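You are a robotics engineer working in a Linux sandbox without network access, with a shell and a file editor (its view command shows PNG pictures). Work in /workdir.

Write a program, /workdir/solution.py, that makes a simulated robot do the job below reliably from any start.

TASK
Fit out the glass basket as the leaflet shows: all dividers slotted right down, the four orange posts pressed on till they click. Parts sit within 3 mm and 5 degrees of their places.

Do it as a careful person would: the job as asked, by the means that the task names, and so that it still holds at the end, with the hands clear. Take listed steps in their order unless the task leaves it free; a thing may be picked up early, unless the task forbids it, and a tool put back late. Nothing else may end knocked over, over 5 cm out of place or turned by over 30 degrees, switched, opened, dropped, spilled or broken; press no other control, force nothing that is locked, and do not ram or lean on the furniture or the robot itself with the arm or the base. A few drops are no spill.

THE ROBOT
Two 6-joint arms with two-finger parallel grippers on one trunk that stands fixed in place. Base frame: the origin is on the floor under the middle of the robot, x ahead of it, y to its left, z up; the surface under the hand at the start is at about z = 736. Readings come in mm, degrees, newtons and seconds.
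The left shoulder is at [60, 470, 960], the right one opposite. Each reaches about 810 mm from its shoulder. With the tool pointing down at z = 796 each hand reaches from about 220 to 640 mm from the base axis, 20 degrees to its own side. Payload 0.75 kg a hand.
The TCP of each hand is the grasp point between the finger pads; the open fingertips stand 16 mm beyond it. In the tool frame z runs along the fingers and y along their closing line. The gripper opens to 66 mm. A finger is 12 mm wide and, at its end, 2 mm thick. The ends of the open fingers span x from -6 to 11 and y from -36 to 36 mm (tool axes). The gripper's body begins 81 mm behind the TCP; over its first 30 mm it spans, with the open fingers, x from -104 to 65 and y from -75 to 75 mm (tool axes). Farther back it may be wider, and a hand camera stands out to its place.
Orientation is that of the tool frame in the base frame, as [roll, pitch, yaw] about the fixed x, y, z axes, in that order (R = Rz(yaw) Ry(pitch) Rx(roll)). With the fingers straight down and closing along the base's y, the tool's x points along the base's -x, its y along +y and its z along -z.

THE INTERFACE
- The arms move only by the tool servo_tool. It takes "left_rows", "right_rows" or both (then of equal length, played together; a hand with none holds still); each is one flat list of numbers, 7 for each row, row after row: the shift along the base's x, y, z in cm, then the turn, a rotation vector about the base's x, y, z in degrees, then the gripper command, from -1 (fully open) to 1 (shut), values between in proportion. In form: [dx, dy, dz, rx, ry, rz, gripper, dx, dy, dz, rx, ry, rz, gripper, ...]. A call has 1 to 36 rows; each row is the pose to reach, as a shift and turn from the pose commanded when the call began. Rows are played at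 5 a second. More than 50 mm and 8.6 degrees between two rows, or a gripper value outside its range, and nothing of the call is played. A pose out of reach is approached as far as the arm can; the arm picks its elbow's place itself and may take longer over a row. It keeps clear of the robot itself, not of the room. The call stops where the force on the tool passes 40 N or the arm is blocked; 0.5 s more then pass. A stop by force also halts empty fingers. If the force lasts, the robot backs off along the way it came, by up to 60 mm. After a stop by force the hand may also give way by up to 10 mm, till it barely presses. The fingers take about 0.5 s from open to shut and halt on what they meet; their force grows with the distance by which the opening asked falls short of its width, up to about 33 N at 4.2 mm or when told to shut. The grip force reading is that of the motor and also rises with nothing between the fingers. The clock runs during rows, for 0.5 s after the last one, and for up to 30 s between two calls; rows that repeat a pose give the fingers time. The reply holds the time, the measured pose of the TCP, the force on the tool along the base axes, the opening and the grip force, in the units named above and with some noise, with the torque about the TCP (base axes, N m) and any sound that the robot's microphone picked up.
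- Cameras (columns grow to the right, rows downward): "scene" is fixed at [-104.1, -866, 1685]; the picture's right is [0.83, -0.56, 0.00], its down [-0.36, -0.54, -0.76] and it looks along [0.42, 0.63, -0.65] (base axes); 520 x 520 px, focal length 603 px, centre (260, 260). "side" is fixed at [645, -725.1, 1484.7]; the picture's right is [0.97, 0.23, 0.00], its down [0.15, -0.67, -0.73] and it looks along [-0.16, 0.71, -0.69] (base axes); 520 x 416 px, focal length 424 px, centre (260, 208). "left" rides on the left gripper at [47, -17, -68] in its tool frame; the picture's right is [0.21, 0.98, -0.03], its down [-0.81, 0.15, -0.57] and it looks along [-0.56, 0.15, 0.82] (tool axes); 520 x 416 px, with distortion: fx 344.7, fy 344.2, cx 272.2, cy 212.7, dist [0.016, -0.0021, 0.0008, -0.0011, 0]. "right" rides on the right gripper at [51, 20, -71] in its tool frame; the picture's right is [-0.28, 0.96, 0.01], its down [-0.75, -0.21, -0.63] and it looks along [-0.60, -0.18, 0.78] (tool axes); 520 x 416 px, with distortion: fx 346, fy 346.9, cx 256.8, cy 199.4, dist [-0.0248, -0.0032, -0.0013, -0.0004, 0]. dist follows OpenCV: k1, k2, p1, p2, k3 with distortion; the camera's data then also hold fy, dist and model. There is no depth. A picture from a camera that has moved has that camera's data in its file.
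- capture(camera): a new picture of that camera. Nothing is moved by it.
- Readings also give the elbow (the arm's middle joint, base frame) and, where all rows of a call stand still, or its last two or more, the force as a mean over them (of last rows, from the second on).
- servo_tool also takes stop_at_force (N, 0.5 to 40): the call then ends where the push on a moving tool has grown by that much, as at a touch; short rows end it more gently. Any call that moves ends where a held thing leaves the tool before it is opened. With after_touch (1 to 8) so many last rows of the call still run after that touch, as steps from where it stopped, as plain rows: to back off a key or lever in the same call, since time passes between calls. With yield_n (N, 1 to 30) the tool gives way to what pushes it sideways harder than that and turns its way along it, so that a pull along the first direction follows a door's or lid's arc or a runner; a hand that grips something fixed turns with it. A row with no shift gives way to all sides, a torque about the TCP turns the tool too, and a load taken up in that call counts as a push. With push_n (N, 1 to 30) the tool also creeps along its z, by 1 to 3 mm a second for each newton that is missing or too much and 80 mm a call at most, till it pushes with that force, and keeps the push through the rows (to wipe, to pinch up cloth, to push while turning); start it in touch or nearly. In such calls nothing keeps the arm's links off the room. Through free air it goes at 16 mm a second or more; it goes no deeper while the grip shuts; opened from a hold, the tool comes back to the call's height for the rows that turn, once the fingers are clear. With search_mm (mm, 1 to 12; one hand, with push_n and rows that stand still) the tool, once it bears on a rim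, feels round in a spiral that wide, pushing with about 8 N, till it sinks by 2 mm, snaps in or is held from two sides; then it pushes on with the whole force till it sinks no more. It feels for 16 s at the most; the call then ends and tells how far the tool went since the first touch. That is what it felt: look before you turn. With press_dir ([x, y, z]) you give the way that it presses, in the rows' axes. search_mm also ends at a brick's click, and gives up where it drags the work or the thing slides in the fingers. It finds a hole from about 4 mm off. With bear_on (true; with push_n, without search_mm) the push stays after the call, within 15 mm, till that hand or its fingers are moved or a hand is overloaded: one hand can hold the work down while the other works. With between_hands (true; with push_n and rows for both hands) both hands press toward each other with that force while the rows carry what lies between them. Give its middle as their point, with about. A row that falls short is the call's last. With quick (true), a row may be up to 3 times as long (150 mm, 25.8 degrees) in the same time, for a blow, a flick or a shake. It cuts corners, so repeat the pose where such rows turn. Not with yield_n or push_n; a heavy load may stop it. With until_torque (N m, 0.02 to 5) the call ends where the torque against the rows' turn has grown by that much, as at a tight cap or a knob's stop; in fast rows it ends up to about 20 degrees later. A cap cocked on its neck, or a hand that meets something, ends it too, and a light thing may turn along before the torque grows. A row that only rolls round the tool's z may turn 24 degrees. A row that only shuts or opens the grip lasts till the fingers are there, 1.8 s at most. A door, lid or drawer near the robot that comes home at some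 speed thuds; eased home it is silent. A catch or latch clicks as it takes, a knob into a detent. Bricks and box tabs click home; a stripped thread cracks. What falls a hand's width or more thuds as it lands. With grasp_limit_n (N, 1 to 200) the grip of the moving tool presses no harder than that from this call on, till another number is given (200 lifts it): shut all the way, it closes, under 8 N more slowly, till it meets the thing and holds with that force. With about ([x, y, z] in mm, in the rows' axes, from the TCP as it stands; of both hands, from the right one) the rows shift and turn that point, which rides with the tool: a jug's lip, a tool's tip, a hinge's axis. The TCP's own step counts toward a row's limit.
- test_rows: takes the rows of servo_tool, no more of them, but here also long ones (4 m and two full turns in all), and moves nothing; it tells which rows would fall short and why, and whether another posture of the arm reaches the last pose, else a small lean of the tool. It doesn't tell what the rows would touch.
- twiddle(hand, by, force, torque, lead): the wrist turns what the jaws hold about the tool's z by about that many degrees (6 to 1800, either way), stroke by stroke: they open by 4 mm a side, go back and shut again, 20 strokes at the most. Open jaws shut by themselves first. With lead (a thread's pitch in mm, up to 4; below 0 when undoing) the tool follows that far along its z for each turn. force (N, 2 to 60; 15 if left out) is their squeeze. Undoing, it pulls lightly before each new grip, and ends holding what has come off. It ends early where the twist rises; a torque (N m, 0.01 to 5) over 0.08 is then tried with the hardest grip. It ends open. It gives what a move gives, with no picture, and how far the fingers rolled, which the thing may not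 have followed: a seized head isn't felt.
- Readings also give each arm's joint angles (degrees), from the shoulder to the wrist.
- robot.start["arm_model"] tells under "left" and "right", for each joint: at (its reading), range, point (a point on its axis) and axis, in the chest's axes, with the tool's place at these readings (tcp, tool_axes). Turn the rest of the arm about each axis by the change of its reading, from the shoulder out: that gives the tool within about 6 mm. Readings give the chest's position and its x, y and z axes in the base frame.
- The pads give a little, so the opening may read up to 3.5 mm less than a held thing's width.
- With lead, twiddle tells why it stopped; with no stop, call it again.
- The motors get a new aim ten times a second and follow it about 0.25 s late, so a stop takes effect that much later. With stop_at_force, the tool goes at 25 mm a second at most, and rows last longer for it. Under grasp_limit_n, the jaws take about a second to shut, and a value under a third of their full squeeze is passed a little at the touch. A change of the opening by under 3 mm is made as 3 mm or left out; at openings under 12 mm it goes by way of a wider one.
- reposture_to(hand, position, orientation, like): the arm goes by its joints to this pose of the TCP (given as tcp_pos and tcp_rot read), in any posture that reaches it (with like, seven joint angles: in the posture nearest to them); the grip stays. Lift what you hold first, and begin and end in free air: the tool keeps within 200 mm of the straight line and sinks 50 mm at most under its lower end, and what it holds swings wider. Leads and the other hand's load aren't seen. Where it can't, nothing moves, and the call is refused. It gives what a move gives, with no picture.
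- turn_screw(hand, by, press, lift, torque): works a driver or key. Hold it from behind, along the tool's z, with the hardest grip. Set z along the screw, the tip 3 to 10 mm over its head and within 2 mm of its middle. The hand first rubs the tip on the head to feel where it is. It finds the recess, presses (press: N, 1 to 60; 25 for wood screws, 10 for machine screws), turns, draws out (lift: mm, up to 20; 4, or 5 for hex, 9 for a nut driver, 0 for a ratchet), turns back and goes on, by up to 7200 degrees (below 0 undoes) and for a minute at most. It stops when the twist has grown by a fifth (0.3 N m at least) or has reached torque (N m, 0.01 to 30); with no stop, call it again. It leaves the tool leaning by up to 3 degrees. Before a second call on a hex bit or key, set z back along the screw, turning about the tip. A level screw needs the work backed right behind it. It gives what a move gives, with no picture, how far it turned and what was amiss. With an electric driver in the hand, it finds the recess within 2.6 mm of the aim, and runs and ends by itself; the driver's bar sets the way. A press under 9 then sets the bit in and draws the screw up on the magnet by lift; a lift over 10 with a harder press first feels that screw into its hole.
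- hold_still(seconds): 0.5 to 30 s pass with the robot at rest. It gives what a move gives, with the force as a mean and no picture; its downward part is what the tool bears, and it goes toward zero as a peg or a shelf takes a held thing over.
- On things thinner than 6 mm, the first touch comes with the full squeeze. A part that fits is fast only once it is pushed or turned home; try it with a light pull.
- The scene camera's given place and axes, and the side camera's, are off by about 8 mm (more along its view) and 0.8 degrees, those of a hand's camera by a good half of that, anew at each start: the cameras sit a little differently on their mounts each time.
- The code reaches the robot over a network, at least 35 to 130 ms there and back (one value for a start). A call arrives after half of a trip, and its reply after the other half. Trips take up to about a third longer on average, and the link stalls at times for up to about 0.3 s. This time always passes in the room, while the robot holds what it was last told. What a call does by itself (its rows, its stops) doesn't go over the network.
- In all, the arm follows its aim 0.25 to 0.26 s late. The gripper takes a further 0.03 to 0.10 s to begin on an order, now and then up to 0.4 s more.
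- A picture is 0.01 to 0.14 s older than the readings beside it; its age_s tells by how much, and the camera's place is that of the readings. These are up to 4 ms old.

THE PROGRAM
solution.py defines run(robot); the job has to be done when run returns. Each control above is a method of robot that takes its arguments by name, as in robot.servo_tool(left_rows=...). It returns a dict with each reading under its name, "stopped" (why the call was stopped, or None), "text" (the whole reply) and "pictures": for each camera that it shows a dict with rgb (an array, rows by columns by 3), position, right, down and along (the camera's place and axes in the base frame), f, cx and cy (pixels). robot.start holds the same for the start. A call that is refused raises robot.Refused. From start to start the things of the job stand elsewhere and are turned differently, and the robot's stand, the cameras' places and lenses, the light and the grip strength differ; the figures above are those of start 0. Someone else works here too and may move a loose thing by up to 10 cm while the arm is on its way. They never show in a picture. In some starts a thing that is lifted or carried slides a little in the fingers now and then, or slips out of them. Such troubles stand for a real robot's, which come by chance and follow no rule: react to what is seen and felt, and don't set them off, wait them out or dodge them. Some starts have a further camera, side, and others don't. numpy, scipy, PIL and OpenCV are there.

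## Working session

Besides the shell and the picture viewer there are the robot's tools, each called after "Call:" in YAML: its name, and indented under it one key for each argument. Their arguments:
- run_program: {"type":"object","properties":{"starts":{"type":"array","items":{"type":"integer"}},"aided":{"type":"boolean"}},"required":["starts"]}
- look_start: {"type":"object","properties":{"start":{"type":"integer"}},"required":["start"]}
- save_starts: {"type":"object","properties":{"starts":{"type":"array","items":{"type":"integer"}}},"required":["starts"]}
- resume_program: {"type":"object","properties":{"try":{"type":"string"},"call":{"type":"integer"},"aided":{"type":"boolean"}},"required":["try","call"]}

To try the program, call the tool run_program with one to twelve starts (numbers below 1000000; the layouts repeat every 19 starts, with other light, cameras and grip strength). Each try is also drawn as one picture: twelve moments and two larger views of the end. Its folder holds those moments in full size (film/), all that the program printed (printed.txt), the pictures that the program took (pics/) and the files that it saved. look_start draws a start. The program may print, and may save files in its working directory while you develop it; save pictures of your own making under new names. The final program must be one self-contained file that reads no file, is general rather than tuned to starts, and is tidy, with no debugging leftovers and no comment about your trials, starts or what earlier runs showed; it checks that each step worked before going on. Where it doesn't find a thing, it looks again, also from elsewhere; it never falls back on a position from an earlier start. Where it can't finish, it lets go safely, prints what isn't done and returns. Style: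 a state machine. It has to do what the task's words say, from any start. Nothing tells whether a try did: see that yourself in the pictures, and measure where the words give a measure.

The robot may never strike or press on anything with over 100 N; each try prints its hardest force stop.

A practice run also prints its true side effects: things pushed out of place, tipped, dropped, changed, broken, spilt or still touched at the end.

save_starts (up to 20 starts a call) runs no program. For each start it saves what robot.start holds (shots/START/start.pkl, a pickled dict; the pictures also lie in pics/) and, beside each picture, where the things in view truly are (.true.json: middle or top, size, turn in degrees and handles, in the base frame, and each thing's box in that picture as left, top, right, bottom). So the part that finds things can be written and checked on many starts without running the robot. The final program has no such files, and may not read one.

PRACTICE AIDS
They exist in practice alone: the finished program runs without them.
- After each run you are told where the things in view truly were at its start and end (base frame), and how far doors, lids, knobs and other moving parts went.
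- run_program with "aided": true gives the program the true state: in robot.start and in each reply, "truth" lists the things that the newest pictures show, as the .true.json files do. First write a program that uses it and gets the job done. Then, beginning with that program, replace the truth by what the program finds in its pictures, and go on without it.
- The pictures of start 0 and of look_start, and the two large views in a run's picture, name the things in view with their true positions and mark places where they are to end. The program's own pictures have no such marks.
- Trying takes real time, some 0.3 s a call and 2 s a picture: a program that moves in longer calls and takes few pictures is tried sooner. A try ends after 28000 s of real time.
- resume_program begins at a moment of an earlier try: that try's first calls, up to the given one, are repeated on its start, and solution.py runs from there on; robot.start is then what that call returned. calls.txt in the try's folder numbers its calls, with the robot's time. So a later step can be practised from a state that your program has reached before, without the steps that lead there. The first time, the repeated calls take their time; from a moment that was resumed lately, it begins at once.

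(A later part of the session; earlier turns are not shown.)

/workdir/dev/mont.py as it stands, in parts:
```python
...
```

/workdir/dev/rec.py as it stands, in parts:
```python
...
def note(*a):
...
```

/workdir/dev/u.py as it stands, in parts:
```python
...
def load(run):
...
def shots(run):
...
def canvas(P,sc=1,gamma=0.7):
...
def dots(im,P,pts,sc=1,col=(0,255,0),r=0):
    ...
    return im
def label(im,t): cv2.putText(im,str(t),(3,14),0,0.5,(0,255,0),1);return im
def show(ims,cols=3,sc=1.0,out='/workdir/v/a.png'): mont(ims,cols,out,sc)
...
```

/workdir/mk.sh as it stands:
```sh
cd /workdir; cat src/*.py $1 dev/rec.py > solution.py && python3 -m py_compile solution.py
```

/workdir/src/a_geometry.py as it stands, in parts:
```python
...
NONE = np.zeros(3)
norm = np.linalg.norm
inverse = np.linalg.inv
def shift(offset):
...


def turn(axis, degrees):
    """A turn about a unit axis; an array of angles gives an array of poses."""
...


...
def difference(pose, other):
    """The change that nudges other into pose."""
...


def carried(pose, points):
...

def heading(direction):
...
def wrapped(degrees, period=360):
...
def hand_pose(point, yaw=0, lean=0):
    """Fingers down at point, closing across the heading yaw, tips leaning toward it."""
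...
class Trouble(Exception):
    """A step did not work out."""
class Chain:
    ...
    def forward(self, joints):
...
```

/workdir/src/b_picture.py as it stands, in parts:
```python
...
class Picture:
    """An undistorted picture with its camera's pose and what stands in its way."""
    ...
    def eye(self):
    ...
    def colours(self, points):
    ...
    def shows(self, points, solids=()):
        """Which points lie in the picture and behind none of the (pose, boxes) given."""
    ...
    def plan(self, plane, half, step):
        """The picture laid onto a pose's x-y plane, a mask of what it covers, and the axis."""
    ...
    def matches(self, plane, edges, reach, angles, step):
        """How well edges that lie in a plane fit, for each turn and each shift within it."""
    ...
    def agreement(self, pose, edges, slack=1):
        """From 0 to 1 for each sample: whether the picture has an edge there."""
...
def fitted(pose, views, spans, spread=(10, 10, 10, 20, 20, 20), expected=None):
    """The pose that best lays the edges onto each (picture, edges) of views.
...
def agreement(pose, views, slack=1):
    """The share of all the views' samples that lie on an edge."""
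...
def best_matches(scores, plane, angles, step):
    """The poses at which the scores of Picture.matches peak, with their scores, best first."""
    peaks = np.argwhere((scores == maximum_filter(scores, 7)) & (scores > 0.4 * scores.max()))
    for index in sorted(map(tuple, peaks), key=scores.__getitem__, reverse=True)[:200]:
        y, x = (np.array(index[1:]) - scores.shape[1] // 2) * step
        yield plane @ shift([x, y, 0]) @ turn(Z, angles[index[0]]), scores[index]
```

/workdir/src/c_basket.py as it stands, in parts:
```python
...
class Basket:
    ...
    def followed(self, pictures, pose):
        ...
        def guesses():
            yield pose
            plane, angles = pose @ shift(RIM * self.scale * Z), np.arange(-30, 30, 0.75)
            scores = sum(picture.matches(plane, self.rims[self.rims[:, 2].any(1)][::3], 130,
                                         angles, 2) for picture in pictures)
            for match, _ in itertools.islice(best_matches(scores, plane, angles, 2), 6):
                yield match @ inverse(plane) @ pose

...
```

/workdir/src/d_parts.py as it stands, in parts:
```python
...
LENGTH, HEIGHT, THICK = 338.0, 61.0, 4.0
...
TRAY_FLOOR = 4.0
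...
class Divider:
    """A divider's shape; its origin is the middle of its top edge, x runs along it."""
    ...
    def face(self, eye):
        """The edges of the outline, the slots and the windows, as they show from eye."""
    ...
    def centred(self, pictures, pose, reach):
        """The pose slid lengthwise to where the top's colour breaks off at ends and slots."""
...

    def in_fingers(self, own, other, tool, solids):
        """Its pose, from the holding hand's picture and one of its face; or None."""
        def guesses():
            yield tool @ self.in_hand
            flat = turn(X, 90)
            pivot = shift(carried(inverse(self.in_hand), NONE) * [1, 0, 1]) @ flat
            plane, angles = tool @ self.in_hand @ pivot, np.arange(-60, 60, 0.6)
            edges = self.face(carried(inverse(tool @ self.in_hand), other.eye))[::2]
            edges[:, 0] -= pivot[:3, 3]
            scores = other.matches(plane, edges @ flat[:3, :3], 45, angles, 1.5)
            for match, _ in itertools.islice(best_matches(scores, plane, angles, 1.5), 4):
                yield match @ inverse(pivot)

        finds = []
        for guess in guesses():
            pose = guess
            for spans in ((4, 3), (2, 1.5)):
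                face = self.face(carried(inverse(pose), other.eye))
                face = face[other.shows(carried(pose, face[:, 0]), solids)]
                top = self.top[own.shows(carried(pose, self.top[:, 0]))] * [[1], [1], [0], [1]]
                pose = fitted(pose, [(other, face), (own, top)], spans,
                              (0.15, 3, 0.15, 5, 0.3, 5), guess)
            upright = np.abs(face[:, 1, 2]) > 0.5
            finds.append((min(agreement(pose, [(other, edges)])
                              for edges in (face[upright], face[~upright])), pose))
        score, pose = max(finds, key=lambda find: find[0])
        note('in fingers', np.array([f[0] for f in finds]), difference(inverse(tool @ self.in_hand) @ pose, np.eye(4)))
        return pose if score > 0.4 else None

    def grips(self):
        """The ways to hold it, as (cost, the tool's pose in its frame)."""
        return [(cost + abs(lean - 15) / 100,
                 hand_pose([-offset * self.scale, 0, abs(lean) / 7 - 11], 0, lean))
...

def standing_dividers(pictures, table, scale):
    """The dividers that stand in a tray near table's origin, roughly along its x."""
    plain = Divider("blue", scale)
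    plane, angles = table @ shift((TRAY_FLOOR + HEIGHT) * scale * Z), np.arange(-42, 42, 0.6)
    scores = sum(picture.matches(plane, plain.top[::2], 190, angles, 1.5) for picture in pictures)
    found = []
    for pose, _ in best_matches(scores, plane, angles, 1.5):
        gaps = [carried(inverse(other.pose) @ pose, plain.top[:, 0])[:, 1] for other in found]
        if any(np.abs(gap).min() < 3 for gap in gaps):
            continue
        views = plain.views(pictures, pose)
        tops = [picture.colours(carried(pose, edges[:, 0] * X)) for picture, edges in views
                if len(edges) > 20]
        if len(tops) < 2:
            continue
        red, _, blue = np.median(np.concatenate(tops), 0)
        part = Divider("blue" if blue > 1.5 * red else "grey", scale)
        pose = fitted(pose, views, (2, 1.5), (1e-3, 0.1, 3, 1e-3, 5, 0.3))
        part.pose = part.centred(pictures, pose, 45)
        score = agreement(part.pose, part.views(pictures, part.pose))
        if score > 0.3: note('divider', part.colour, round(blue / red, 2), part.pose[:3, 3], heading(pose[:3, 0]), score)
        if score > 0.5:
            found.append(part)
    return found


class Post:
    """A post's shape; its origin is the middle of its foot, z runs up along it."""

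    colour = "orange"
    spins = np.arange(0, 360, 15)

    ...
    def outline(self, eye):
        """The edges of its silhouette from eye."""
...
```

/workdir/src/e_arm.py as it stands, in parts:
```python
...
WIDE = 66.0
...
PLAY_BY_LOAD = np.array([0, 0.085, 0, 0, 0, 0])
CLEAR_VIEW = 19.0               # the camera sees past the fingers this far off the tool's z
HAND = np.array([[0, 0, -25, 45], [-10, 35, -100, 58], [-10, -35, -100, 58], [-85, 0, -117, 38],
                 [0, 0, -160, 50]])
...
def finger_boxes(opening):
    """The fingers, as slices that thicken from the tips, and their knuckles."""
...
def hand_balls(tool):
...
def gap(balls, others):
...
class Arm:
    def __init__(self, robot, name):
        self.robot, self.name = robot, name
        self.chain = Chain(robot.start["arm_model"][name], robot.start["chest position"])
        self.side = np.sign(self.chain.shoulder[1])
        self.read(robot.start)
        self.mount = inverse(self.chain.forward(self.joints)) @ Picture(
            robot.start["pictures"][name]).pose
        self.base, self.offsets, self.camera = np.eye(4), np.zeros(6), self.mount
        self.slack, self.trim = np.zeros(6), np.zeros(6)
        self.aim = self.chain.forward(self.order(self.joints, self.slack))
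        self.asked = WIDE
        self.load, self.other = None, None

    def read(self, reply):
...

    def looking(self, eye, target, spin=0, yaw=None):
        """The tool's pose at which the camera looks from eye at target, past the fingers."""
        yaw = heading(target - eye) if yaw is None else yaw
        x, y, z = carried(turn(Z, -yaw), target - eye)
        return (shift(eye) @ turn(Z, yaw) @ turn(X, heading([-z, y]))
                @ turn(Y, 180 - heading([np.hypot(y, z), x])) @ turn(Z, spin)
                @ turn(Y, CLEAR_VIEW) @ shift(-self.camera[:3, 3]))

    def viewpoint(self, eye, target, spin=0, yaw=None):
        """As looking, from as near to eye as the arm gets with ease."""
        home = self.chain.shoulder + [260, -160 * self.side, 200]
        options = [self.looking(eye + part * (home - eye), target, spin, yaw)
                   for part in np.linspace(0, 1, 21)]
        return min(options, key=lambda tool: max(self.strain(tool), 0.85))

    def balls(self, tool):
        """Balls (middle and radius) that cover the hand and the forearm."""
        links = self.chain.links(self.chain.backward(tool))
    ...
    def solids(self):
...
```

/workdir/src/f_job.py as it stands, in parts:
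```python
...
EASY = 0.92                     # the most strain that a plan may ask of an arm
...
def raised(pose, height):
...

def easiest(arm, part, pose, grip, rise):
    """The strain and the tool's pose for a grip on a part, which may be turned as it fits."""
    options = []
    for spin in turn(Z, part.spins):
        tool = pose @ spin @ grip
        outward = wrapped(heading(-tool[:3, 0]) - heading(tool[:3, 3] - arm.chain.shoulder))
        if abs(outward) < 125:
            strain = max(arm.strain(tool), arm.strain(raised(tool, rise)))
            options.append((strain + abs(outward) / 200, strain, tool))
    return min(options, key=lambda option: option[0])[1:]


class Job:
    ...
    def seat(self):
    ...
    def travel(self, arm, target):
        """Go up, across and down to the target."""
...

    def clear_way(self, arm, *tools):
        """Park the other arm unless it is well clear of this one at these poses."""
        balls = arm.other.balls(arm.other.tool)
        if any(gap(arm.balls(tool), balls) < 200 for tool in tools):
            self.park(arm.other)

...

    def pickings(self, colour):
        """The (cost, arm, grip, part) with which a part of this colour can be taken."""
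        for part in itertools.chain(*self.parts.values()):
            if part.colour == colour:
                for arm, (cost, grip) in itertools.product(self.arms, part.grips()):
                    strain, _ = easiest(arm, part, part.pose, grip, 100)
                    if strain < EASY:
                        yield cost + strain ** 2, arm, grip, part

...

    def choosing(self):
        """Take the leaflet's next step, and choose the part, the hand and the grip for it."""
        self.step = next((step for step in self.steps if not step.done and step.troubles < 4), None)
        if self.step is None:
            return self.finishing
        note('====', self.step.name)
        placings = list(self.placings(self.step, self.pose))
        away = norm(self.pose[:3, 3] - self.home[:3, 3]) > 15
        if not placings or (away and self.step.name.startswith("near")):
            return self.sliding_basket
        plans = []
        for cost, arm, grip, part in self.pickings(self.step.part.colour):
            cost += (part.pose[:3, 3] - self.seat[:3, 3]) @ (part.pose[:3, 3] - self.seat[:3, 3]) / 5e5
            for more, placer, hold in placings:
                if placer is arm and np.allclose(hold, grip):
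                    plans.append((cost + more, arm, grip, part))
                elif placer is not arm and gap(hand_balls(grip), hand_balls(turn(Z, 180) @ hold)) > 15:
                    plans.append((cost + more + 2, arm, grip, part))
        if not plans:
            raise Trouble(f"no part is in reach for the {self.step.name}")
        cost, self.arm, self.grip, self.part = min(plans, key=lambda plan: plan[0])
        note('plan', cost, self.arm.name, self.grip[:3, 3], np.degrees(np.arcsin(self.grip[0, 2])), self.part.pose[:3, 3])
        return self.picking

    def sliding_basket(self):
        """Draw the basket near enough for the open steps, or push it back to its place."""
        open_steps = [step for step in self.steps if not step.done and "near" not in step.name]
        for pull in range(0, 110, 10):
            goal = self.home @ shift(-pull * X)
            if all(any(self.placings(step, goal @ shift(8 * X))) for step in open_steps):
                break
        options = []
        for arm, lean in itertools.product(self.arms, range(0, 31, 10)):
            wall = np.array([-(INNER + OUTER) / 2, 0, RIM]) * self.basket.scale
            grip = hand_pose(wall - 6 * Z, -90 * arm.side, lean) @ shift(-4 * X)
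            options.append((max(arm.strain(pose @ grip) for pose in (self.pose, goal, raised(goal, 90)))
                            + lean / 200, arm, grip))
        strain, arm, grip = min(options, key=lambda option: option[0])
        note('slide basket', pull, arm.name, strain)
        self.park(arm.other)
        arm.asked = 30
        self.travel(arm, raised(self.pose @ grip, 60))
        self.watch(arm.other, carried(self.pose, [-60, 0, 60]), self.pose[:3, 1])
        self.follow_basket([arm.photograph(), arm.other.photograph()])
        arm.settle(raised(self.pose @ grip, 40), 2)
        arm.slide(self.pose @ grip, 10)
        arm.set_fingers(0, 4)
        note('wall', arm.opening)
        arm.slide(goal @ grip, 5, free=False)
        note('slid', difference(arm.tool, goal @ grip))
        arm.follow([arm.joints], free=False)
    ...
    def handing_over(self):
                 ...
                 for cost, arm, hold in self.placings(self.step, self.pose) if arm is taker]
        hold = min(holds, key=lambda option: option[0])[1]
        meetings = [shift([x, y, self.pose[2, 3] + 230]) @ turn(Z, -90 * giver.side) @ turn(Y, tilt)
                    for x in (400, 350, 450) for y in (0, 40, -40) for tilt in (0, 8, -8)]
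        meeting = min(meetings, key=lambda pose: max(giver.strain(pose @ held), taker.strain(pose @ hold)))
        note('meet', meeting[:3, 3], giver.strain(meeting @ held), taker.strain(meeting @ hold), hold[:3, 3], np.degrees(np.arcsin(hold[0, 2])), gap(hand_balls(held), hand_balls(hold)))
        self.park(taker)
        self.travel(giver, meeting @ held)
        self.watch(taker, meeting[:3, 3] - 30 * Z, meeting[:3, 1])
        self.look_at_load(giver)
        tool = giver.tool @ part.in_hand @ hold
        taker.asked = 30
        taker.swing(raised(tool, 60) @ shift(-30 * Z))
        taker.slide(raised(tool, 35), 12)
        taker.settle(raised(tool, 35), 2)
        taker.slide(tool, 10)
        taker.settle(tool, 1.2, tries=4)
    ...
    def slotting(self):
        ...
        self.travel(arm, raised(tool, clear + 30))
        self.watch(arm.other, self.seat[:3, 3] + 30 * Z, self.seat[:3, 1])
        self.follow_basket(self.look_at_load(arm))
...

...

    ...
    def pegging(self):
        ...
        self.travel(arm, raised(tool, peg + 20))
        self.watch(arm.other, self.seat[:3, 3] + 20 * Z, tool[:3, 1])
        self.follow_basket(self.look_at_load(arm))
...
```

```bash
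cd /workdir && grep -v sight runs/008_start0/notes.txt | cut -c1-200; grep -v sight runs/008_start7/notes.txt | cut -c1-200 | head -24
```

```text
[4] is_at [(1258, 0.98), (242, 0.93), (256, 0.96)]
[6] is_at [(1119, 0.98), (153, 0.97), (236, 0.9)]
[8] is_at [(868, 0.97), (134, 0.98), (154, 0.94)]
[10] is_at [(1035, 0.97), (220, 0.97), (90, 0.96)]
[12] is_at [(925, 0.97), (76, 0.96), (133, 0.93)]
[14] is_at [(1054, 0.96), (135, 0.98), (161, 0.92)]
[16] is_at [(1025, 0.98), (164, 0.94), (113, 0.95)]
[18] is_at [(1148, 0.99), (176, 0.96), (247, 0.94)]
[20] is_at [(1187, 0.98), (166, 0.98), (229, 0.95)]
[23] is_at [(961, 0.94), (192, 0.91), (174, 0.88)]
[25] is_at [(936, 0.91), (159, 0.92), (161, 0.9)]
[27] is_at [(750, 0.94), (122, 0.88), (151, 0.88)]
[29] is_at [(932, 0.98), (216, 0.96), (88, 0.95)]
[31] is_at [(991, 0.98), (94, 0.97), (139, 0.9)]
[33] is_at [(923, 0.96), (131, 0.98), (190, 0.88)]
[35] is_at [(904, 0.96), (137, 0.97), (118, 0.84)]
[37] is_at [(1055, 0.95), (162, 0.93), (215, 0.88)]
[39] is_at [(1078, 0.96), (168, 0.97), (182, 0.88)]
[40] cal [561.93  36.59 736.28] 1.49 353.81 [0.33 0.28 0.2  0.52 0.33 0.56 0.23 0.23 0.55 0.99 0.51 0.33 0.42 0.56 0.49 0.81 0.47 0.66]
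[40] [-0.24 -0.62 -0.31  3.69  0.12  0.28] [ 0.4  -0.14 -0.01  8.76 -1.6  -6.27]
[40] [-0.09  0.09 -0.32  3.32 -3.26 -0.98] [-0.17  0.08 -0.04  4.79  4.89  1.59]
[48] divider blue 2.73 [506.45 413.84 801.6 ] 15.49 0.89
[48] divider grey 1.07 [492.43 466.7  801.46] 14.92 0.81
[48] divider grey 1.07 [521.   361.13 801.45] 14.94 0.89
[48] divider blue 2.95 [538.67 303.38 801.52] 10.30 0.85
[48] post [289.34 456.11   4.  ] [0.61 0.   0.   0.  ]
[48] post [292.93 647.07   3.99] [0.28 0.76 0.   0.  ]
[48] post [400.05 355.73   4.1 ] [0.96 0.96 0.   0.  ]
[48] post [636.41 420.46   4.2 ] [0.96 0.96 0.96 0.96]
[48] post [280.46 555.2    4.  ] [0.28 0.76 0.   0.  ]
[48] post [292.93 646.92   4.  ] [0.28 0.76 0.   0.  ]
[48] post [347.42 652.16   3.99] [0.16 0.52 0.   0.  ]
[57] divider blue 2.91 [ 591.   -369.55  801.23] 2.82 0.78
[57] divider blue 2.91 [ 588.09 -314.79  801.05] 2.84 0.84
[57] divider grey 1.0 [ 585.65 -259.97  801.18] 2.35 0.78
[57] post [ 448.42 -294.11    4.13] [0.86 0.96 0.   0.  ]
[57] post [ 730.57 -281.51    3.96] [0.87 0.96 0.96 0.  ]
[57] post [ 769.88 -608.07    4.  ] [0.37 0.3  0.   0.66]
[57] ==== grey divider 1 from the left
[57] plan 0.11 left [-67.85   0.    -8.86] 15.00 [521.   361.13 801.45]
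[61] divider followed 0.79 [-0.   -0.    0.01 -0.11  0.42  0.  ]
[63] at part [-0.04  0.29 -0.07  0.48 -0.48 -0.81]
[64] shut 3.10 [ 0.14 -0.08  0.13  0.74 -0.81 -1.46]
[66] carry strain 0
[71] in fingers [0.7 0.7] [-0.    0.02 -0.07 -0.5  -0.06  0.48]
[71] is_at [(667, 0.93), (57, 0.77), (127, 0.88)]
[71] basket [ 0.07 -0.11 -0.01]
[74] over slot [-0.14  0.09  0.07  0.52 -0.32  0.3 ]
[75] entered [-0.04  0.05  0.02 -0.85  0.83 -0.63]
[77] in fingers [0.53 0.52 0.19 0.2  0.06] [-0.06  0.2  -0.01  0.17 -0.19  0.25]
[77] is_at [(512, 0.92), (67, 0.67), (111, 0.91)]
[77] basket [ 0.07  0.07 -0.05]
[77] corners [-0.11  0.61 50.14 -0.11  0.49 49.43]
[78] down [-0.03 -0.03 -0.18  0.54  0.35  0.79] [1.1, -0.8, 7.8]
[83] is_at [(621, 0.93), (270, 0.92), (197, 0.9)]
[83] basket [-0.1  -0.02  0.04]
[83] seated 0.91 [ 0.    0.12 -0.1  -0.   -0.18  0.68]
[83] ==== grey divider 2 from the left
[83] plan 0.98 left [-67.85   0.    -8.86] 15.00 [492.43 466.7  801.46]
[87] divider followed 0.80 [-0.   -0.    0.03 -0.07  0.27  0.  ]
[89] at part [ 0.12  0.33  0.05  0.53 -0.32 -1.53]
[90] shut 3.10 [ 0.21 -0.06  0.13  0.46  0.05 -2.01]
[92] carry strain 0.57
[97] in fingers [0.75 0.74 0.15 0.09 0.22] [ 0.06  0.29 -0.01  0.52 -0.02  0.22]
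[97] is_at [(577, 0.93), (14, 0.74), (87, 0.89)]
[97] basket [ 0.11 -0.13  0.07]
[98] over slot [-0.15 -0.11  0.15  1.01 -0.2   0.04]
[99] entered [ 0.07  0.12  0.12 -0.02  0.56  0.02]
[101] in fingers [0.48 0.31 0.51] [ -0.01   0.24   0.1   -9.07  -0.2  -45.47]
[101] is_at [(344, 0.8), (71, 0.97), (132, 0.63)]
[101] basket [-0.07 -0.1   0.08]
[101] corners [-8.9  -0.16  5.46 -8.91  1.63  3.37]
[102] down [ 0.16  0.39 -0.01 -5.63 -1.96 -3.75] [-12.3, 9.1, 2.1]
[107] is_at [(607, 0.93), (161, 0.91), (253, 0.91)]
[107] basket [-0.08  2.7  -0.91]
[107] seated 0.92 [-0.    0.01 -0.07 -0.   -0.57  1.1 ]
[107] ==== grey divider 3 from the left
[107] plan 1.42 right [-67.85   0.    -6.71] 30.00 [ 585.65 -259.97  801.18]
[111] divider followed 0.79 [ 0.    0.   -0.12  0.99  0.3   0.01]
[114] at part [-0.1   0.04  0.21  0.16  0.86 -0.05]
[115] shut 3.10 [-0.   -0.16  0.34  0.74 -0.38 -0.62]
[117] carry strain 0.87
[122] in fingers [0.77 0.77 0.16 0.1 ] [ 0.05  0.04 -0.1  -1.8   0.14  0.78]
[122] is_at [(791, 0.91), (63, 0.87), (142, 0.75)]
[122] basket [-0.05 -0.04  0.05]
[123] over slot [-0.04 -0.07  0.02 -0.26 -0.49 -1.23]
[124] entered [-0.5   0.47  0.17  0.3   1.56 -1.4 ]
[126] in fingers [0.67 0.67 0.06 0.27 0.35] [-0.05 -0.12 -0.15  0.47 -0.14  0.35]
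[126] is_at [(385, 0.96), (111, 0.94), (115, 0.89)]
[126] basket [ 0.06 -0.12  0.27]
[126] corners [ 1.09  1.13 49.41  1.08  1.41 47.33]
[127] down [-0.07  0.07 -0.04  1.82  0.95  0.06] [-1.8, -1.9, 4.7]
[132] is_at [(640, 0.94), (145, 0.93), (283, 0.72)]
[132] basket [-0.07  1.49  0.93]
[132] seated 0.88 [-0.   -0.04  0.03 -0.    0.61  0.54]
[132] ==== grey divider 4 from the left
[132] TROUBLE choosing no part is in reach for the grey divider 4 from the left
[136] real 174.46 cpu 27.29
[4] is_at [(1300, 0.97), (217, 0.97), (267, 0.98)]
[6] is_at [(1215, 0.96), (205, 0.94), (246, 0.95)]
[8] is_at [(981, 0.96), (300, 0.91), (191, 0.86)]
[10] is_at [(1154, 0.96), (245, 0.98), (102, 0.97)]
[12] is_at [(1000, 0.98), (96, 0.96), (125, 0.93)]
[14] is_at [(1207, 0.97), (150, 0.97), (181, 0.95)]
[16] is_at [(1129, 0.98), (230, 0.96), (153, 0.9)]
[18] is_at [(1263, 0.96), (228, 0.98), (277, 0.91)]
[20] is_at [(1262, 0.98), (228, 0.97), (268, 0.91)]
[23] is_at [(1345, 0.92), (257, 0.96), (261, 0.87)]
[25] is_at [(1249, 0.91), (201, 0.97), (230, 0.96)]
[27] is_at [(1059, 0.94), (270, 0.94), (179, 0.79)]
[29] is_at [(1156, 0.97), (214, 0.97), (152, 0.94)]
[31] is_at [(1010, 0.97), (70, 0.95), (142, 0.89)]
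[33] is_at [(1207, 0.97), (203, 0.97), (146, 0.93)]
[35] is_at [(1096, 0.96), (196, 0.97), (161, 0.85)]
[37] is_at [(1223, 0.94), (205, 0.98), (293, 0.77)]
[39] is_at [(1248, 0.94), (181, 0.96), (275, 0.78)]
[40] cal [452.78  29.66 743.87] 5.33 348.79 [0.29 0.42 0.47 0.22 0.18 0.17 0.22 0.16 0.52 0.33 0.49 0.55 0.43 0.2  0.29 0.16 0.29 0.24]
[40] [ 0.27 -0.29  0.16  0.25  1.76  2.26] [0.17 0.43 0.02 1.58 0.31 2.  ]
[40] [ 0.1  -0.33  0.16  1.01 -0.91 -2.95] [ 0.24 -0.01 -0.07 -2.66  3.29  2.68]
[48] divider grey 1.0 [449.44 426.32 808.24] 5.24 0.88
[48] divider grey 0.99 [454.94 372.71 808.15] 5.24 0.90
[48] divider grey 1.0 [459.94 319.1  808.  ] 5.27 0.85
```

```bash
cd /workdir && cat > vv.py <<'EOF'
exec(open('dev/u.py').read())
run=sys.argv[1];sel=sys.argv[2:];sc=1.0;cols=3
if sel[0].startswith('s'): sc=float(sel[0][1:]);sel=sel[1:];cols=int(3.2/sc)
S,K=shots(run);st,L,KK=load(run);k=K['basket']['scale'] if 'basket' in K else 1
def want(n): return any((int(a.split('-')[0])<=n<=int(a.split('-')[-1])) for a in sel)
ims=[]
for P in S:
    if not want(P.n): continue
    im=canvas(P)
    for n,tag,kw in KK:
        if tag in('held','seated') and 0<=n-P.n<=1:
            part=Post(k) if kw['colour']=='orange' else Divider(kw['colour'],k);eye=carried(inverse(kw['pose']),P.eye)
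            e=part.outline(eye) if kw['colour']=='orange' else part.face(eye) if tag=='held' and abs(eye[1])>40 else part.top
            P.blockers=P.blockers[:2];p=carried(kw['pose'],e[:,0]);dots(im,P,p[P.shows(p)],col=(0,255,0))
    ims.append(label(im,f'{P.n} {P.name}'))
show(ims,min(cols,len(ims)),sc)
EOF
python3 vv.py 008_start0 s0.8 51-57 71 77 97 101 122 126 131 132
```

```text
(no output)
```

View /workdir/v/a.png

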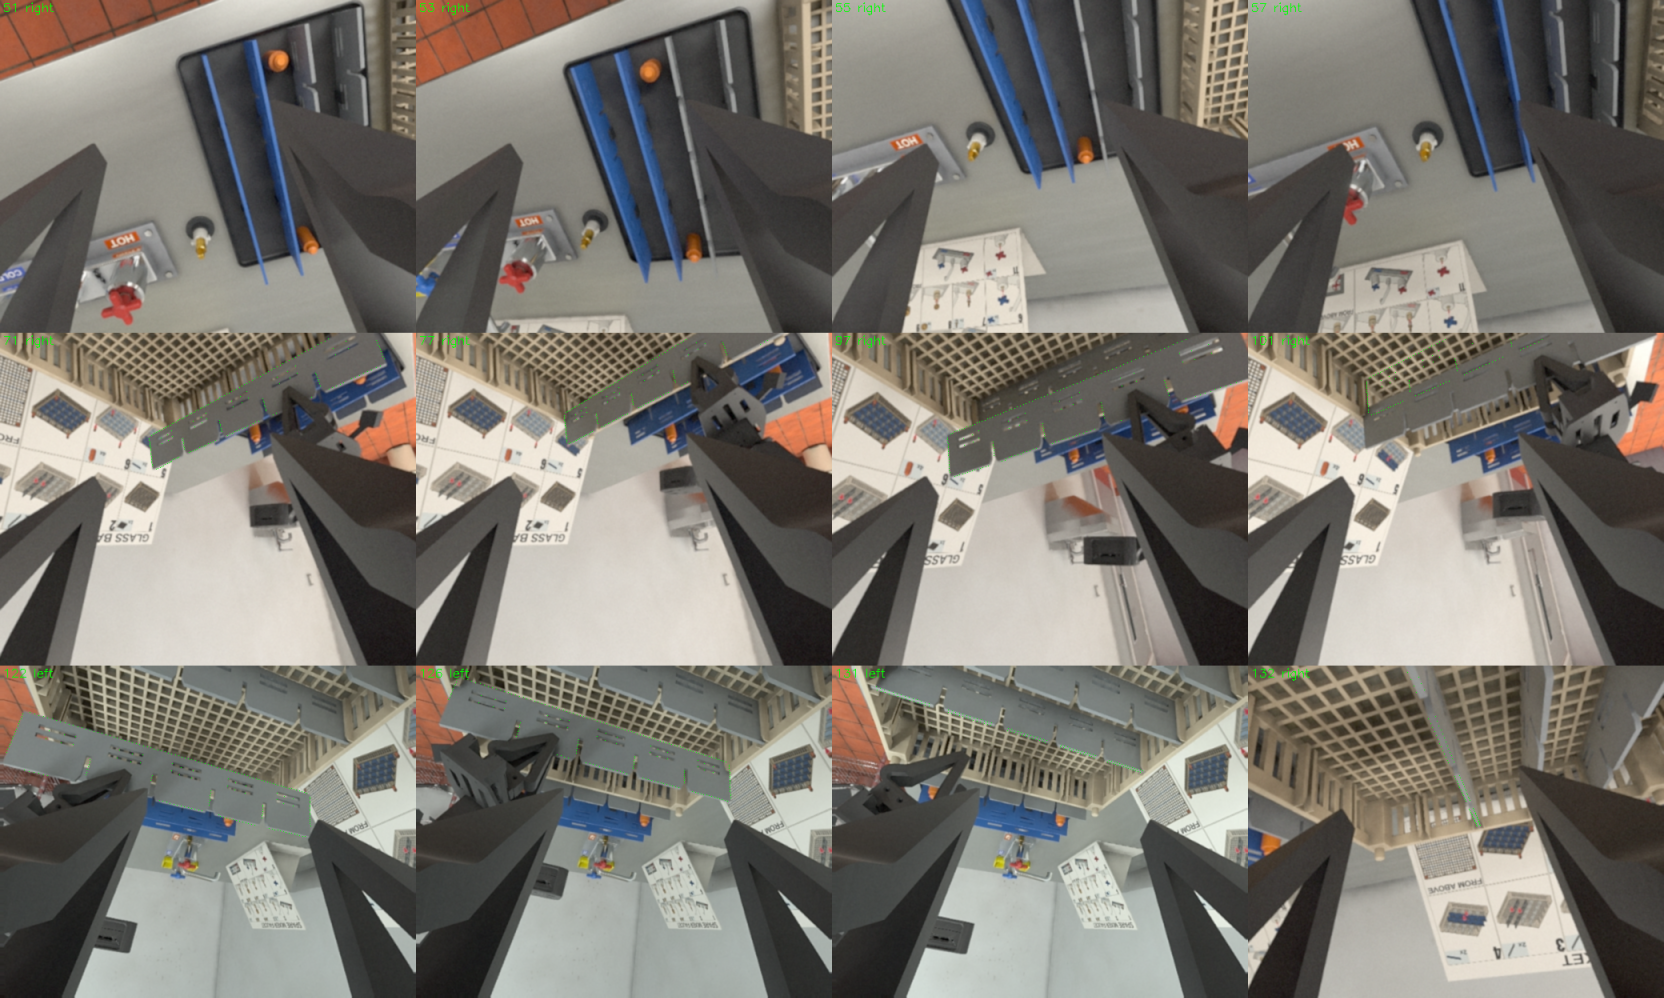

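```bash
cd /workdir && cat > dev/ed.py <<'EOF'
import re
class F:
    def __init__(s,n):
        import glob
        s.p=glob.glob(f'/workdir/src/{n}*')[0];s.s=open(s.p).read()
    def rep(s,a,b,n=1):
        assert s.s.count(a)>=1 and (n!=1 or s.s.count(a)==1),(s.s.count(a),a[:80]);s.s=s.s.replace(a,b);s.save();return s
    def span(s,name,after=''):
        o=s.s.index(after) if after else 0
        m=re.compile(r'^( *)(@[\w.]+\n *)?(def|class) '+name+r'\b',re.M).search(s.s,o);assert m,name
        e=re.compile(r'\n\n+(?= {0,%d}\S)'%len(m[1])).search(s.s,m.end())
        return m.start(),(e.start()+1 if e else len(s.s.rstrip('\n'))+1)
    def fn(s,name,new,after=''):
        a,b=s.span(name,after);new=new.strip('\n')
        s.s=s.s[:a]+new+'\n'+s.s[b:] if new else s.s[:a].rstrip('\n')+'\n'+s.s[b:];s.save();return s
    def add(s,name,new,after=''):
        a,b=s.span(name,after);new=new.strip('\n');s.s=s.s[:b]+('\n' if new[0]==' ' else '\n\n')+new+'\n'+s.s[b:];s.save();return s
    def get(s,name,after=''):
        a,b=s.span(name,after);return s.s[a:b]
    def save(s): open(s.p,'w').write(s.s)
EOF
python3 - <<'EOF'
exec(open('/workdir/dev/ed.py').read())
e=F('e')
e.rep('''CLEAR_VIEW = 19.0               # the camera sees past the fingers this far off the tool's z
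''','''SIGHT_HOLE = np.array([20, 0, 16])      # the camera aims through this point of the tool's frame
''')
e.fn('looking','''
    def looking(self, eye, target, spin=0, yaw=None):
        """The tool's pose at which the camera looks from eye at target, past the fingers."""
        def aimed(way):
            x, y, z = way
            return turn(X, heading([z, -y])) @ turn(Y, heading([np.hypot(y, z), x]))

        start = hand_pose(eye, heading(target - eye) if yaw is None else yaw)
        return (start @ aimed((target - eye) @ start[:3, :3]) @ turn(Z, spin)
                @ aimed(SIGHT_HOLE - self.camera[:3, 3]).T @ shift(-self.camera[:3, 3]))

    def would_see(self, tool, points):
        """The share of the points that the camera would show with the tool at this pose."""
        self.preview.pose = tool @ self.camera
        self.preview.blockers = [(tool, finger_boxes(WIDE)), *self.other.solids()]
        return self.preview.shows(points).mean()
''')
e.rep('''        self.mount = inverse(self.chain.forward(self.joints)) @ Picture(
            robot.start["pictures"][name]).pose
''','''        self.preview = Picture(robot.start["pictures"][name])
        self.mount = inverse(self.chain.forward(self.joints)) @ self.preview.pose
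''')
b=F('b')
b.rep('''(scores > 0.4 * scores.max()))
    for index in sorted(map(tuple, peaks), key=scores.__getitem__, reverse=True)[:200]:''','''(scores > 0.12 * scores.max()))
    for index in sorted(map(tuple, peaks), key=scores.__getitem__, reverse=True):''')
b.rep('''turn(Z, angles[index[0]]), scores[index]''','''turn(Z, angles[index[0]])''').rep('peak, with their scores, best first','peak, the best first')
F('c').rep('for match, _ in','for match in')
d=F('d')
d.rep('for match, _ in','for match in')
d.fn('standing_dividers','''
def standing_dividers(pictures, table, scale):
    """The dividers that stand in a tray near table's origin, roughly along its x."""
    plain = Divider("blue", scale)
    plane, angles = table @ shift((TRAY_FLOOR + HEIGHT) * scale * Z), np.arange(-42, 42, 0.6)
    scores = sum(picture.matches(plane, plain.top[::2], 200, angles, 1.5) for picture in pictures)
    found, tried = [], []

    def gaps(pose, other):
        return np.abs(carried(inverse(other) @ pose, plain.top[:, 0] * X)[:, 1])

    for pose in best_matches(scores, plane, angles, 1.5):
        if (len(tried) > 16 or any(gaps(pose, other.pose).min() < 5 for other in found)
                or any(gaps(pose, other).max() < 5 for other in tried)):
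            continue
        tried.append(pose)
        views = plain.views(pictures, pose)
        tops = [picture.colours(carried(pose, edges[:, 0] * X)) for picture, edges in views
                if len(edges) > 20]
        if len(tops) < 2:
            continue
        red, _, blue = np.median(np.concatenate(tops), 0)
        part = Divider("blue" if blue > 1.5 * red else "grey", scale)
        pose = fitted(pose, views, (2, 1.5), (1e-3, 0.1, 3, 1e-3, 5, 0.3))
        part.pose = part.centred(pictures, pose, 45)
        score = agreement(part.pose, part.views(pictures, part.pose))
        if score > 0.3: note('divider', part.colour, round(blue / red, 2), part.pose[:3, 3], heading(pose[:3, 0]), score)
        if score > 0.5:
            found.append(part)
    return found
''')
d.fn('in_fingers','''
    def in_fingers(self, own, other, tool, solids):
        """Its pose, from the holding hand's picture and one of its face; or None."""
        expected = tool @ self.in_hand

        def rated(guess):
            pose = guess
            for spans in ((4, 3), (2, 1.5)):
                face = self.face(carried(inverse(pose), other.eye))
                face = face[other.shows(carried(pose, face[:, 0]), solids)]
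                top = self.top[own.shows(carried(pose, self.top[:, 0]))] * [[1], [1], [0], [1]]
                pose = fitted(pose, [(other, face), (own, top)], spans,
                              (0.15, 3, 0.15, 5, 0.3, 5), guess)
            upright = np.abs(face[:, 1, 2]) > 0.5
            scores = [agreement(pose, [(other, face[upright])]),
                      agreement(pose, [(other, face[~upright])]), agreement(pose, [(own, top)], 2)]
            note('in fingers', np.array(scores), len(face), len(top), difference(inverse(expected) @ pose, np.eye(4)))
            return min(scores[:2 + (len(top) > 12)]), pose

        finds = [rated(expected)]
        if finds[0][0] < 0.55:
            flat = turn(X, 90)
            pivot = shift(carried(inverse(self.in_hand), NONE) * [1, 0, 1]) @ flat
            plane, angles = expected @ pivot, np.arange(-60, 60, 0.6)
            edges = self.face(carried(inverse(expected), other.eye))[::2]
            edges[:, 0] -= pivot[:3, 3]
            scores = other.matches(plane, edges @ flat[:3, :3], 25, angles, 1.5)
            finds += [rated(match @ inverse(pivot)) for match
                      in itertools.islice(best_matches(scores, plane, angles, 1.5), 4)]
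        score, pose = max(finds, key=lambda find: find[0])
        return pose if score > 0.35 else None
''')
f=F('f')
f.fn('easiest','''
def easiest(arm, part, pose, grip, rise):
    """The strain and the tool's pose for a grip on a part, which may be turned as it fits."""
    options = []
    for spin in turn(Z, part.spins):
        tool = pose @ spin @ grip
        outward = wrapped(heading(-tool[:3, 0]) - heading(tool[:3, 3] - arm.chain.shoulder))
        if abs(outward) < 125:
            strain = max(arm.strain(tool), arm.strain(raised(tool, rise)))
            options.append((strain ** 2 + (strain > EASY) + abs(outward) / 200, strain, tool))
    return min(options, key=lambda option: option[0])[1:]
''')
f.fn('watch','''
    def watch(self, arm, points, normal):
        """Have this arm look down at points near the other hand, along about the normal."""
        others, middle = arm.other.balls(arm.other.tool), points.mean(0)
        options = []
        for bearing, slope, distance, spin in itertools.product(
                range(50, 190, 10), (30, 42, 54), (290, 350, 420), (0, 20, -20)):
            way = (turn(Z, bearing * arm.side) @ turn(Y, -slope))[:3, 0]
            tool = arm.looking(middle + distance * way, middle, spin)
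            crowding = max(0, 1 - (gap(arm.balls(tool), others) - 50) / 100)
            options.append((max(arm.strain(tool), crowding) ** 4 + distance / 500 + abs(spin) / 400
                            - abs(way @ normal), tool))
        options.sort(key=lambda option: option[0])
        _, tool = min(options[:60], key=lambda o: o[0] - 2 * arm.would_see(o[1], points))
        arm.asked = WIDE
        self.travel(arm, tool)
''')
f.fn('clear_way','')
f.rep("self.watch(arm.other, carried(self.pose, [-60, 0, 60]), self.pose[:3, 1])","self.watch(arm.other, carried(self.pose, self.basket.rims[::20, 0]), self.pose[:3, 1])")
f.rep("self.watch(taker, meeting[:3, 3] - 30 * Z, meeting[:3, 1])","self.watch(taker, carried(meeting, part.outer[::4, 0]), meeting[:3, 1])")
f.rep("self.watch(arm.other, self.seat[:3, 3] + 30 * Z, self.seat[:3, 1])","self.watch(arm.other, carried(raised(self.seat, clear + 20), part.outer[::4, 0] * [1, 1, 1.4]), self.seat[:3, 1])")
f.rep("self.watch(arm.other, self.seat[:3, 3] + 20 * Z, tool[:3, 1])","self.watch(arm.other, carried(self.seat, part.corners), tool[:3, 1])")
f.add('pickings','''
    def plans(self, step, pose, pickings):
        """The pickings that serve a step, with their whole cost; a divider may change hands."""
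        placings = list(self.placings(step, pose))
        for cost, arm, grip, part in pickings:
            cost += (norm(part.pose[:3, 3] - carried(pose, step.seat[:3, 3])) / 500) ** 2
            for more, placer, hold in placings:
                if placer is arm and (hold == grip).all():
                    yield cost + more, arm, grip, part
                elif (placer is not arm and isinstance(part, Divider)
                      and gap(hand_balls(grip), hand_balls(turn(Z, 180) @ hold)) > 15):
                    yield cost + more + 2, arm, grip, part

    def place_for_basket(self, steps):
        """The basket's pose, drawn the least from its place, at which the steps can be done."""
        pickings = {step: list(self.pickings(step.part.colour)) for step in steps}
        for pull in range(0, 101, 10):
            pose = self.home @ shift(-pull * X)
            if all(any(self.plans(step, pose, pickings[step])) for step in steps):
                return pose @ shift(-min(pull, 15) * X)
        return None
''')
f.fn('choosing','''
    def choosing(self):
        """Take the leaflet's next step, and choose the part, the hand and the grip for it."""
        steps = [step for step in self.steps if not step.done and step.troubles < 4]
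        if not steps:
            return self.finishing
        self.step = step = steps[0]
        note('====', step.name)
        plans = list(self.plans(step, self.pose, self.pickings(step.part.colour)))
        away = norm(self.pose[:3, 3] - self.home[:3, 3]) > 15
        if not plans or (away and step.name.startswith("near")):
            self.goal = self.place_for_basket([step for step in steps if "near" not in step.name])
            if self.goal is None or norm(self.goal[:3, 3] - self.pose[:3, 3]) < 6:
                raise Trouble(f"no part is in reach for the {step.name}")
            return self.sliding_basket
        cost, self.arm, self.grip, self.part = min(plans, key=lambda plan: plan[0])
        note('plan', cost, self.arm.name, self.grip[:3, 3], np.degrees(np.arcsin(self.grip[0, 2])), self.part.pose[:3, 3])
        return self.picking
''')
a=f.s.index('        open_steps = [');b=f.s.index('        options = []',a)
f.s=f.s[:a]+'        goal = self.goal\n'+f.s[b:];f.rep("note('slide basket', pull,","note('slide basket', difference(goal, self.pose),")
t=open('/workdir/t11.py').read()
a=t.index("            op=[");b=t.index("            continue")
t=t[:a]+"            J.pose=J.goal;out+=f' <{norm(J.goal[:3,3]-J.home[:3,3]):.0f}>'\n"+t[b:]
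open('/workdir/t11.py','w').write(t)
EOF
sed -i "s/^        note('is_at'.*/        if min([g.mean() for g in groups if len(g) >= 15] + [1]) < 0.65 or len(groups[1]) + len(groups[2]) < 60: note('is_at', [(len(g), round(float(g.mean()), 2)) for g in groups if len(g)])/" src/c_basket.py; sh mk.sh; python3 t11.py
```

```text
 0  l15 l15 r30 r15 l15 l15 r15H <65> r15H l35 r45 <0> l25 r40 2s
 1  l15 l20 r35 l15H r10 r10 r35 l15H <55> l50 r25 <0> l25 r25 2s
 2  l15 l10 l35H l0H r15 r15 r*15 r20H l25 r50 l25 r25 1s
 3  l15 l15 l*15 l15H r15 r20 r*35 <95> r*10 l35 r30 <0> l25 r25 2s
 4  l10 l5 r15 r10 r15 l5 l10 r10H l25 r35 l25 r25 1s
 5  l10 l5 l0 l5 r15 r25 r15H r15H l25 <20> r50 <0> l25 r25 2s
 6  l5 l0 l5 l0H r15 r15 r*35 r5H l25 r45 l20 r25 1s
 7  l15 l15 l15 l5H r15 r15 r*10 r10H l25 r40 l25 r25 1s
 8  l5 l5 l5 l10 r25 r35 r*35 r10H l35 r45 l25 r25 1s
 9  l0 l0 l0 l0 r25 r35 r*35 r15H l25 r50 l20 r25 1s
10  l15 l15 l20 l20H r15 r20 r*35 <85> r*15 l35 r30 <0> l25 r25 2s
11  l15 l35 l5H l5H r10 r10 r10H r5H l30 r50 l25 r25 1s
12  l15 l10 l35 l35H r15 r15 r15H r15H l25 r50 l25 r25 1s
13  l35 r5 r5 l20H r10 r10 l20H l20H <55> l50 r25 <0> l25 r25 2s
14  l5 l10 r15 r15 l10 r10 r15 l5H l40 r35 l25 r25 1s
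15  l5 l0 l0 l5 r25 r20H r20H r20H l25 <65> r50 <0> l25 r25 2s
16  l15 l35 r15 r15 l15 r15 l35 r10H l40 r50 l25 r25 1s
17  l15 l15 l*35 l5H r10 r10 r15 r*15 l30 r35 l25 r25 1s
18  l15 l15 l*35 l35H r15 r15 r15 r10H l25 r40 l25 r25 1s
```

Call:
run_program:
  starts: [0,7]
  aided: true

```text
start 0: the program ran to its end; ended at 726 s after 459 calls; force stops 0; side effects: none; picture: runs/009_start0/film.png
truly, at the start (base frame, mm): beige glass basket middle [555.0, 25.0, 779.0], turned -89.0 degrees; grey divider middle [493.0, 457.0, 771.0], turned -166.0 degrees; blue divider middle [578.0, -379.0, 771.0], turned 2.0 degrees; grey divider middle [574.0, -270.0, 771.0], turned -178.0 degrees; blue divider middle [537.0, 293.0, 771.0], turned -171.0 degrees; grey divider middle [572.0, -216.0, 771.0], turned -178.0 degrees; blue divider middle [576.0, -325.0, 771.0], turned -178.0 degrees; grey divider middle [519.0, 351.0, 771.0], turned -166.0 degrees; blue divider middle [506.0, 404.0, 771.0], turned 15.0 degrees; orange stacking post middle [398.0, 347.0, 765.0], turned 58.0 degrees; orange stacking post middle [437.0, -303.0, 765.0], turned 38.0 degrees; orange stacking post middle [717.0, -294.0, 765.0], turned -35.0 degrees; black drain tray middle [575.0, -297.0, 748.0], turned -88.0 degrees; black drain tray middle [513.0, 377.0, 748.0], turned -76.0 degrees
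truly, at the end (base frame, mm): beige glass basket middle [545.0, 18.0, 779.0], turned -90.0 degrees; grey divider middle [545.0, 52.0, 775.0], turned -180.0 degrees; blue divider middle [648.0, 18.0, 775.0], turned 90.0 degrees; grey divider middle [546.0, -84.0, 775.0], turned -180.0 degrees; blue divider middle [444.0, 17.0, 775.0], turned 90.0 degrees; grey divider middle [546.0, -16.0, 775.0], turned -180.0 degrees; blue divider middle [580.0, 18.0, 775.0], turned -90.0 degrees; grey divider middle [545.0, 120.0, 775.0], turned -180.0 degrees; blue divider middle [512.0, 17.0, 775.0], turned -90.0 degrees; orange stacking post middle [381.0, 180.0, 832.0], turned 59.0 degrees; orange stacking post middle [710.0, -143.0, 832.0], turned -36.0 degrees; orange stacking post middle [707.0, 183.0, 832.0], turned -125.0 degrees; orange stacking post middle [384.0, -146.0, 832.0], turned 27.0 degrees; black drain tray middle [513.0, 377.0, 748.0], turned -76.0 degrees; black drain tray middle [575.0, -298.0, 748.0], turned -88.0 degrees; new white cartridge middle [666.0, -456.0, 773.0], turned -86.0 degrees

start 7: the program ran to its end; ended at 682 s after 428 calls; force stops 0; side effects: none; picture: runs/009_start7/film.png
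truly, at the start (base frame, mm): beige glass basket middle [455.0, 26.0, 786.0], turned -85.0 degrees; grey divider middle [456.0, 423.0, 778.0], turned -175.0 degrees; blue divider middle [459.0, -231.0, 778.0], turned -171.0 degrees; grey divider middle [461.0, 369.0, 778.0], turned -175.0 degrees; blue divider middle [467.0, -284.0, 778.0], turned -171.0 degrees; grey divider middle [465.0, 315.0, 778.0], turned -175.0 degrees; blue divider middle [475.0, -337.0, 778.0], turned -171.0 degrees; grey divider middle [470.0, 261.0, 778.0], turned -175.0 degrees; blue divider middle [483.0, -391.0, 778.0], turned -171.0 degrees; orange stacking post middle [338.0, 332.0, 772.0], turned 68.0 degrees; orange stacking post middle [348.0, -329.0, 772.0], turned 23.0 degrees; orange stacking post middle [587.0, 352.0, 772.0], turned 131.0 degrees; orange stacking post middle [589.0, -292.0, 772.0], turned -98.0 degrees; black drain tray middle [471.0, -311.0, 756.0], turned -81.0 degrees; black drain tray middle [463.0, 342.0, 756.0], turned -85.0 degrees; new white cartridge middle [577.0, -495.0, 780.0], turned -86.0 degrees
truly, at the end (base frame, mm): beige glass basket middle [455.0, 26.0, 786.0], turned -85.0 degrees; grey divider middle [463.0, -74.0, 782.0], turned 5.0 degrees; blue divider middle [355.0, 18.0, 782.0], turned -85.0 degrees; grey divider middle [458.0, -7.0, 782.0], turned -175.0 degrees; blue divider middle [422.0, 24.0, 782.0], turned -85.0 degrees; grey divider middle [452.0, 59.0, 782.0], turned -175.0 degrees; blue divider middle [489.0, 29.0, 782.0], turned -85.0 degrees; grey divider middle [447.0, 126.0, 782.0], turned -175.0 degrees; blue divider middle [556.0, 34.0, 782.0], turned -85.0 degrees; orange stacking post middle [371.0, 164.0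, 763.0], turned 68.0 degrees; orange stacking post middle [308.0, -148.0, 839.0], turned 73.0 degrees; orange stacking post middle [602.0, 200.0, 840.0], turned 147.0 degrees; orange stacking post middle [629.0, -121.0, 840.0], turned -48.0 degrees; black drain tray middle [463.0, 342.0, 756.0], turned -85.0 degrees; black drain tray middle [471.0, -311.0, 756.0], turned -81.0 degrees; new white cartridge middle [577.0, -495.0, 780.0], turned -86.0 degrees
```

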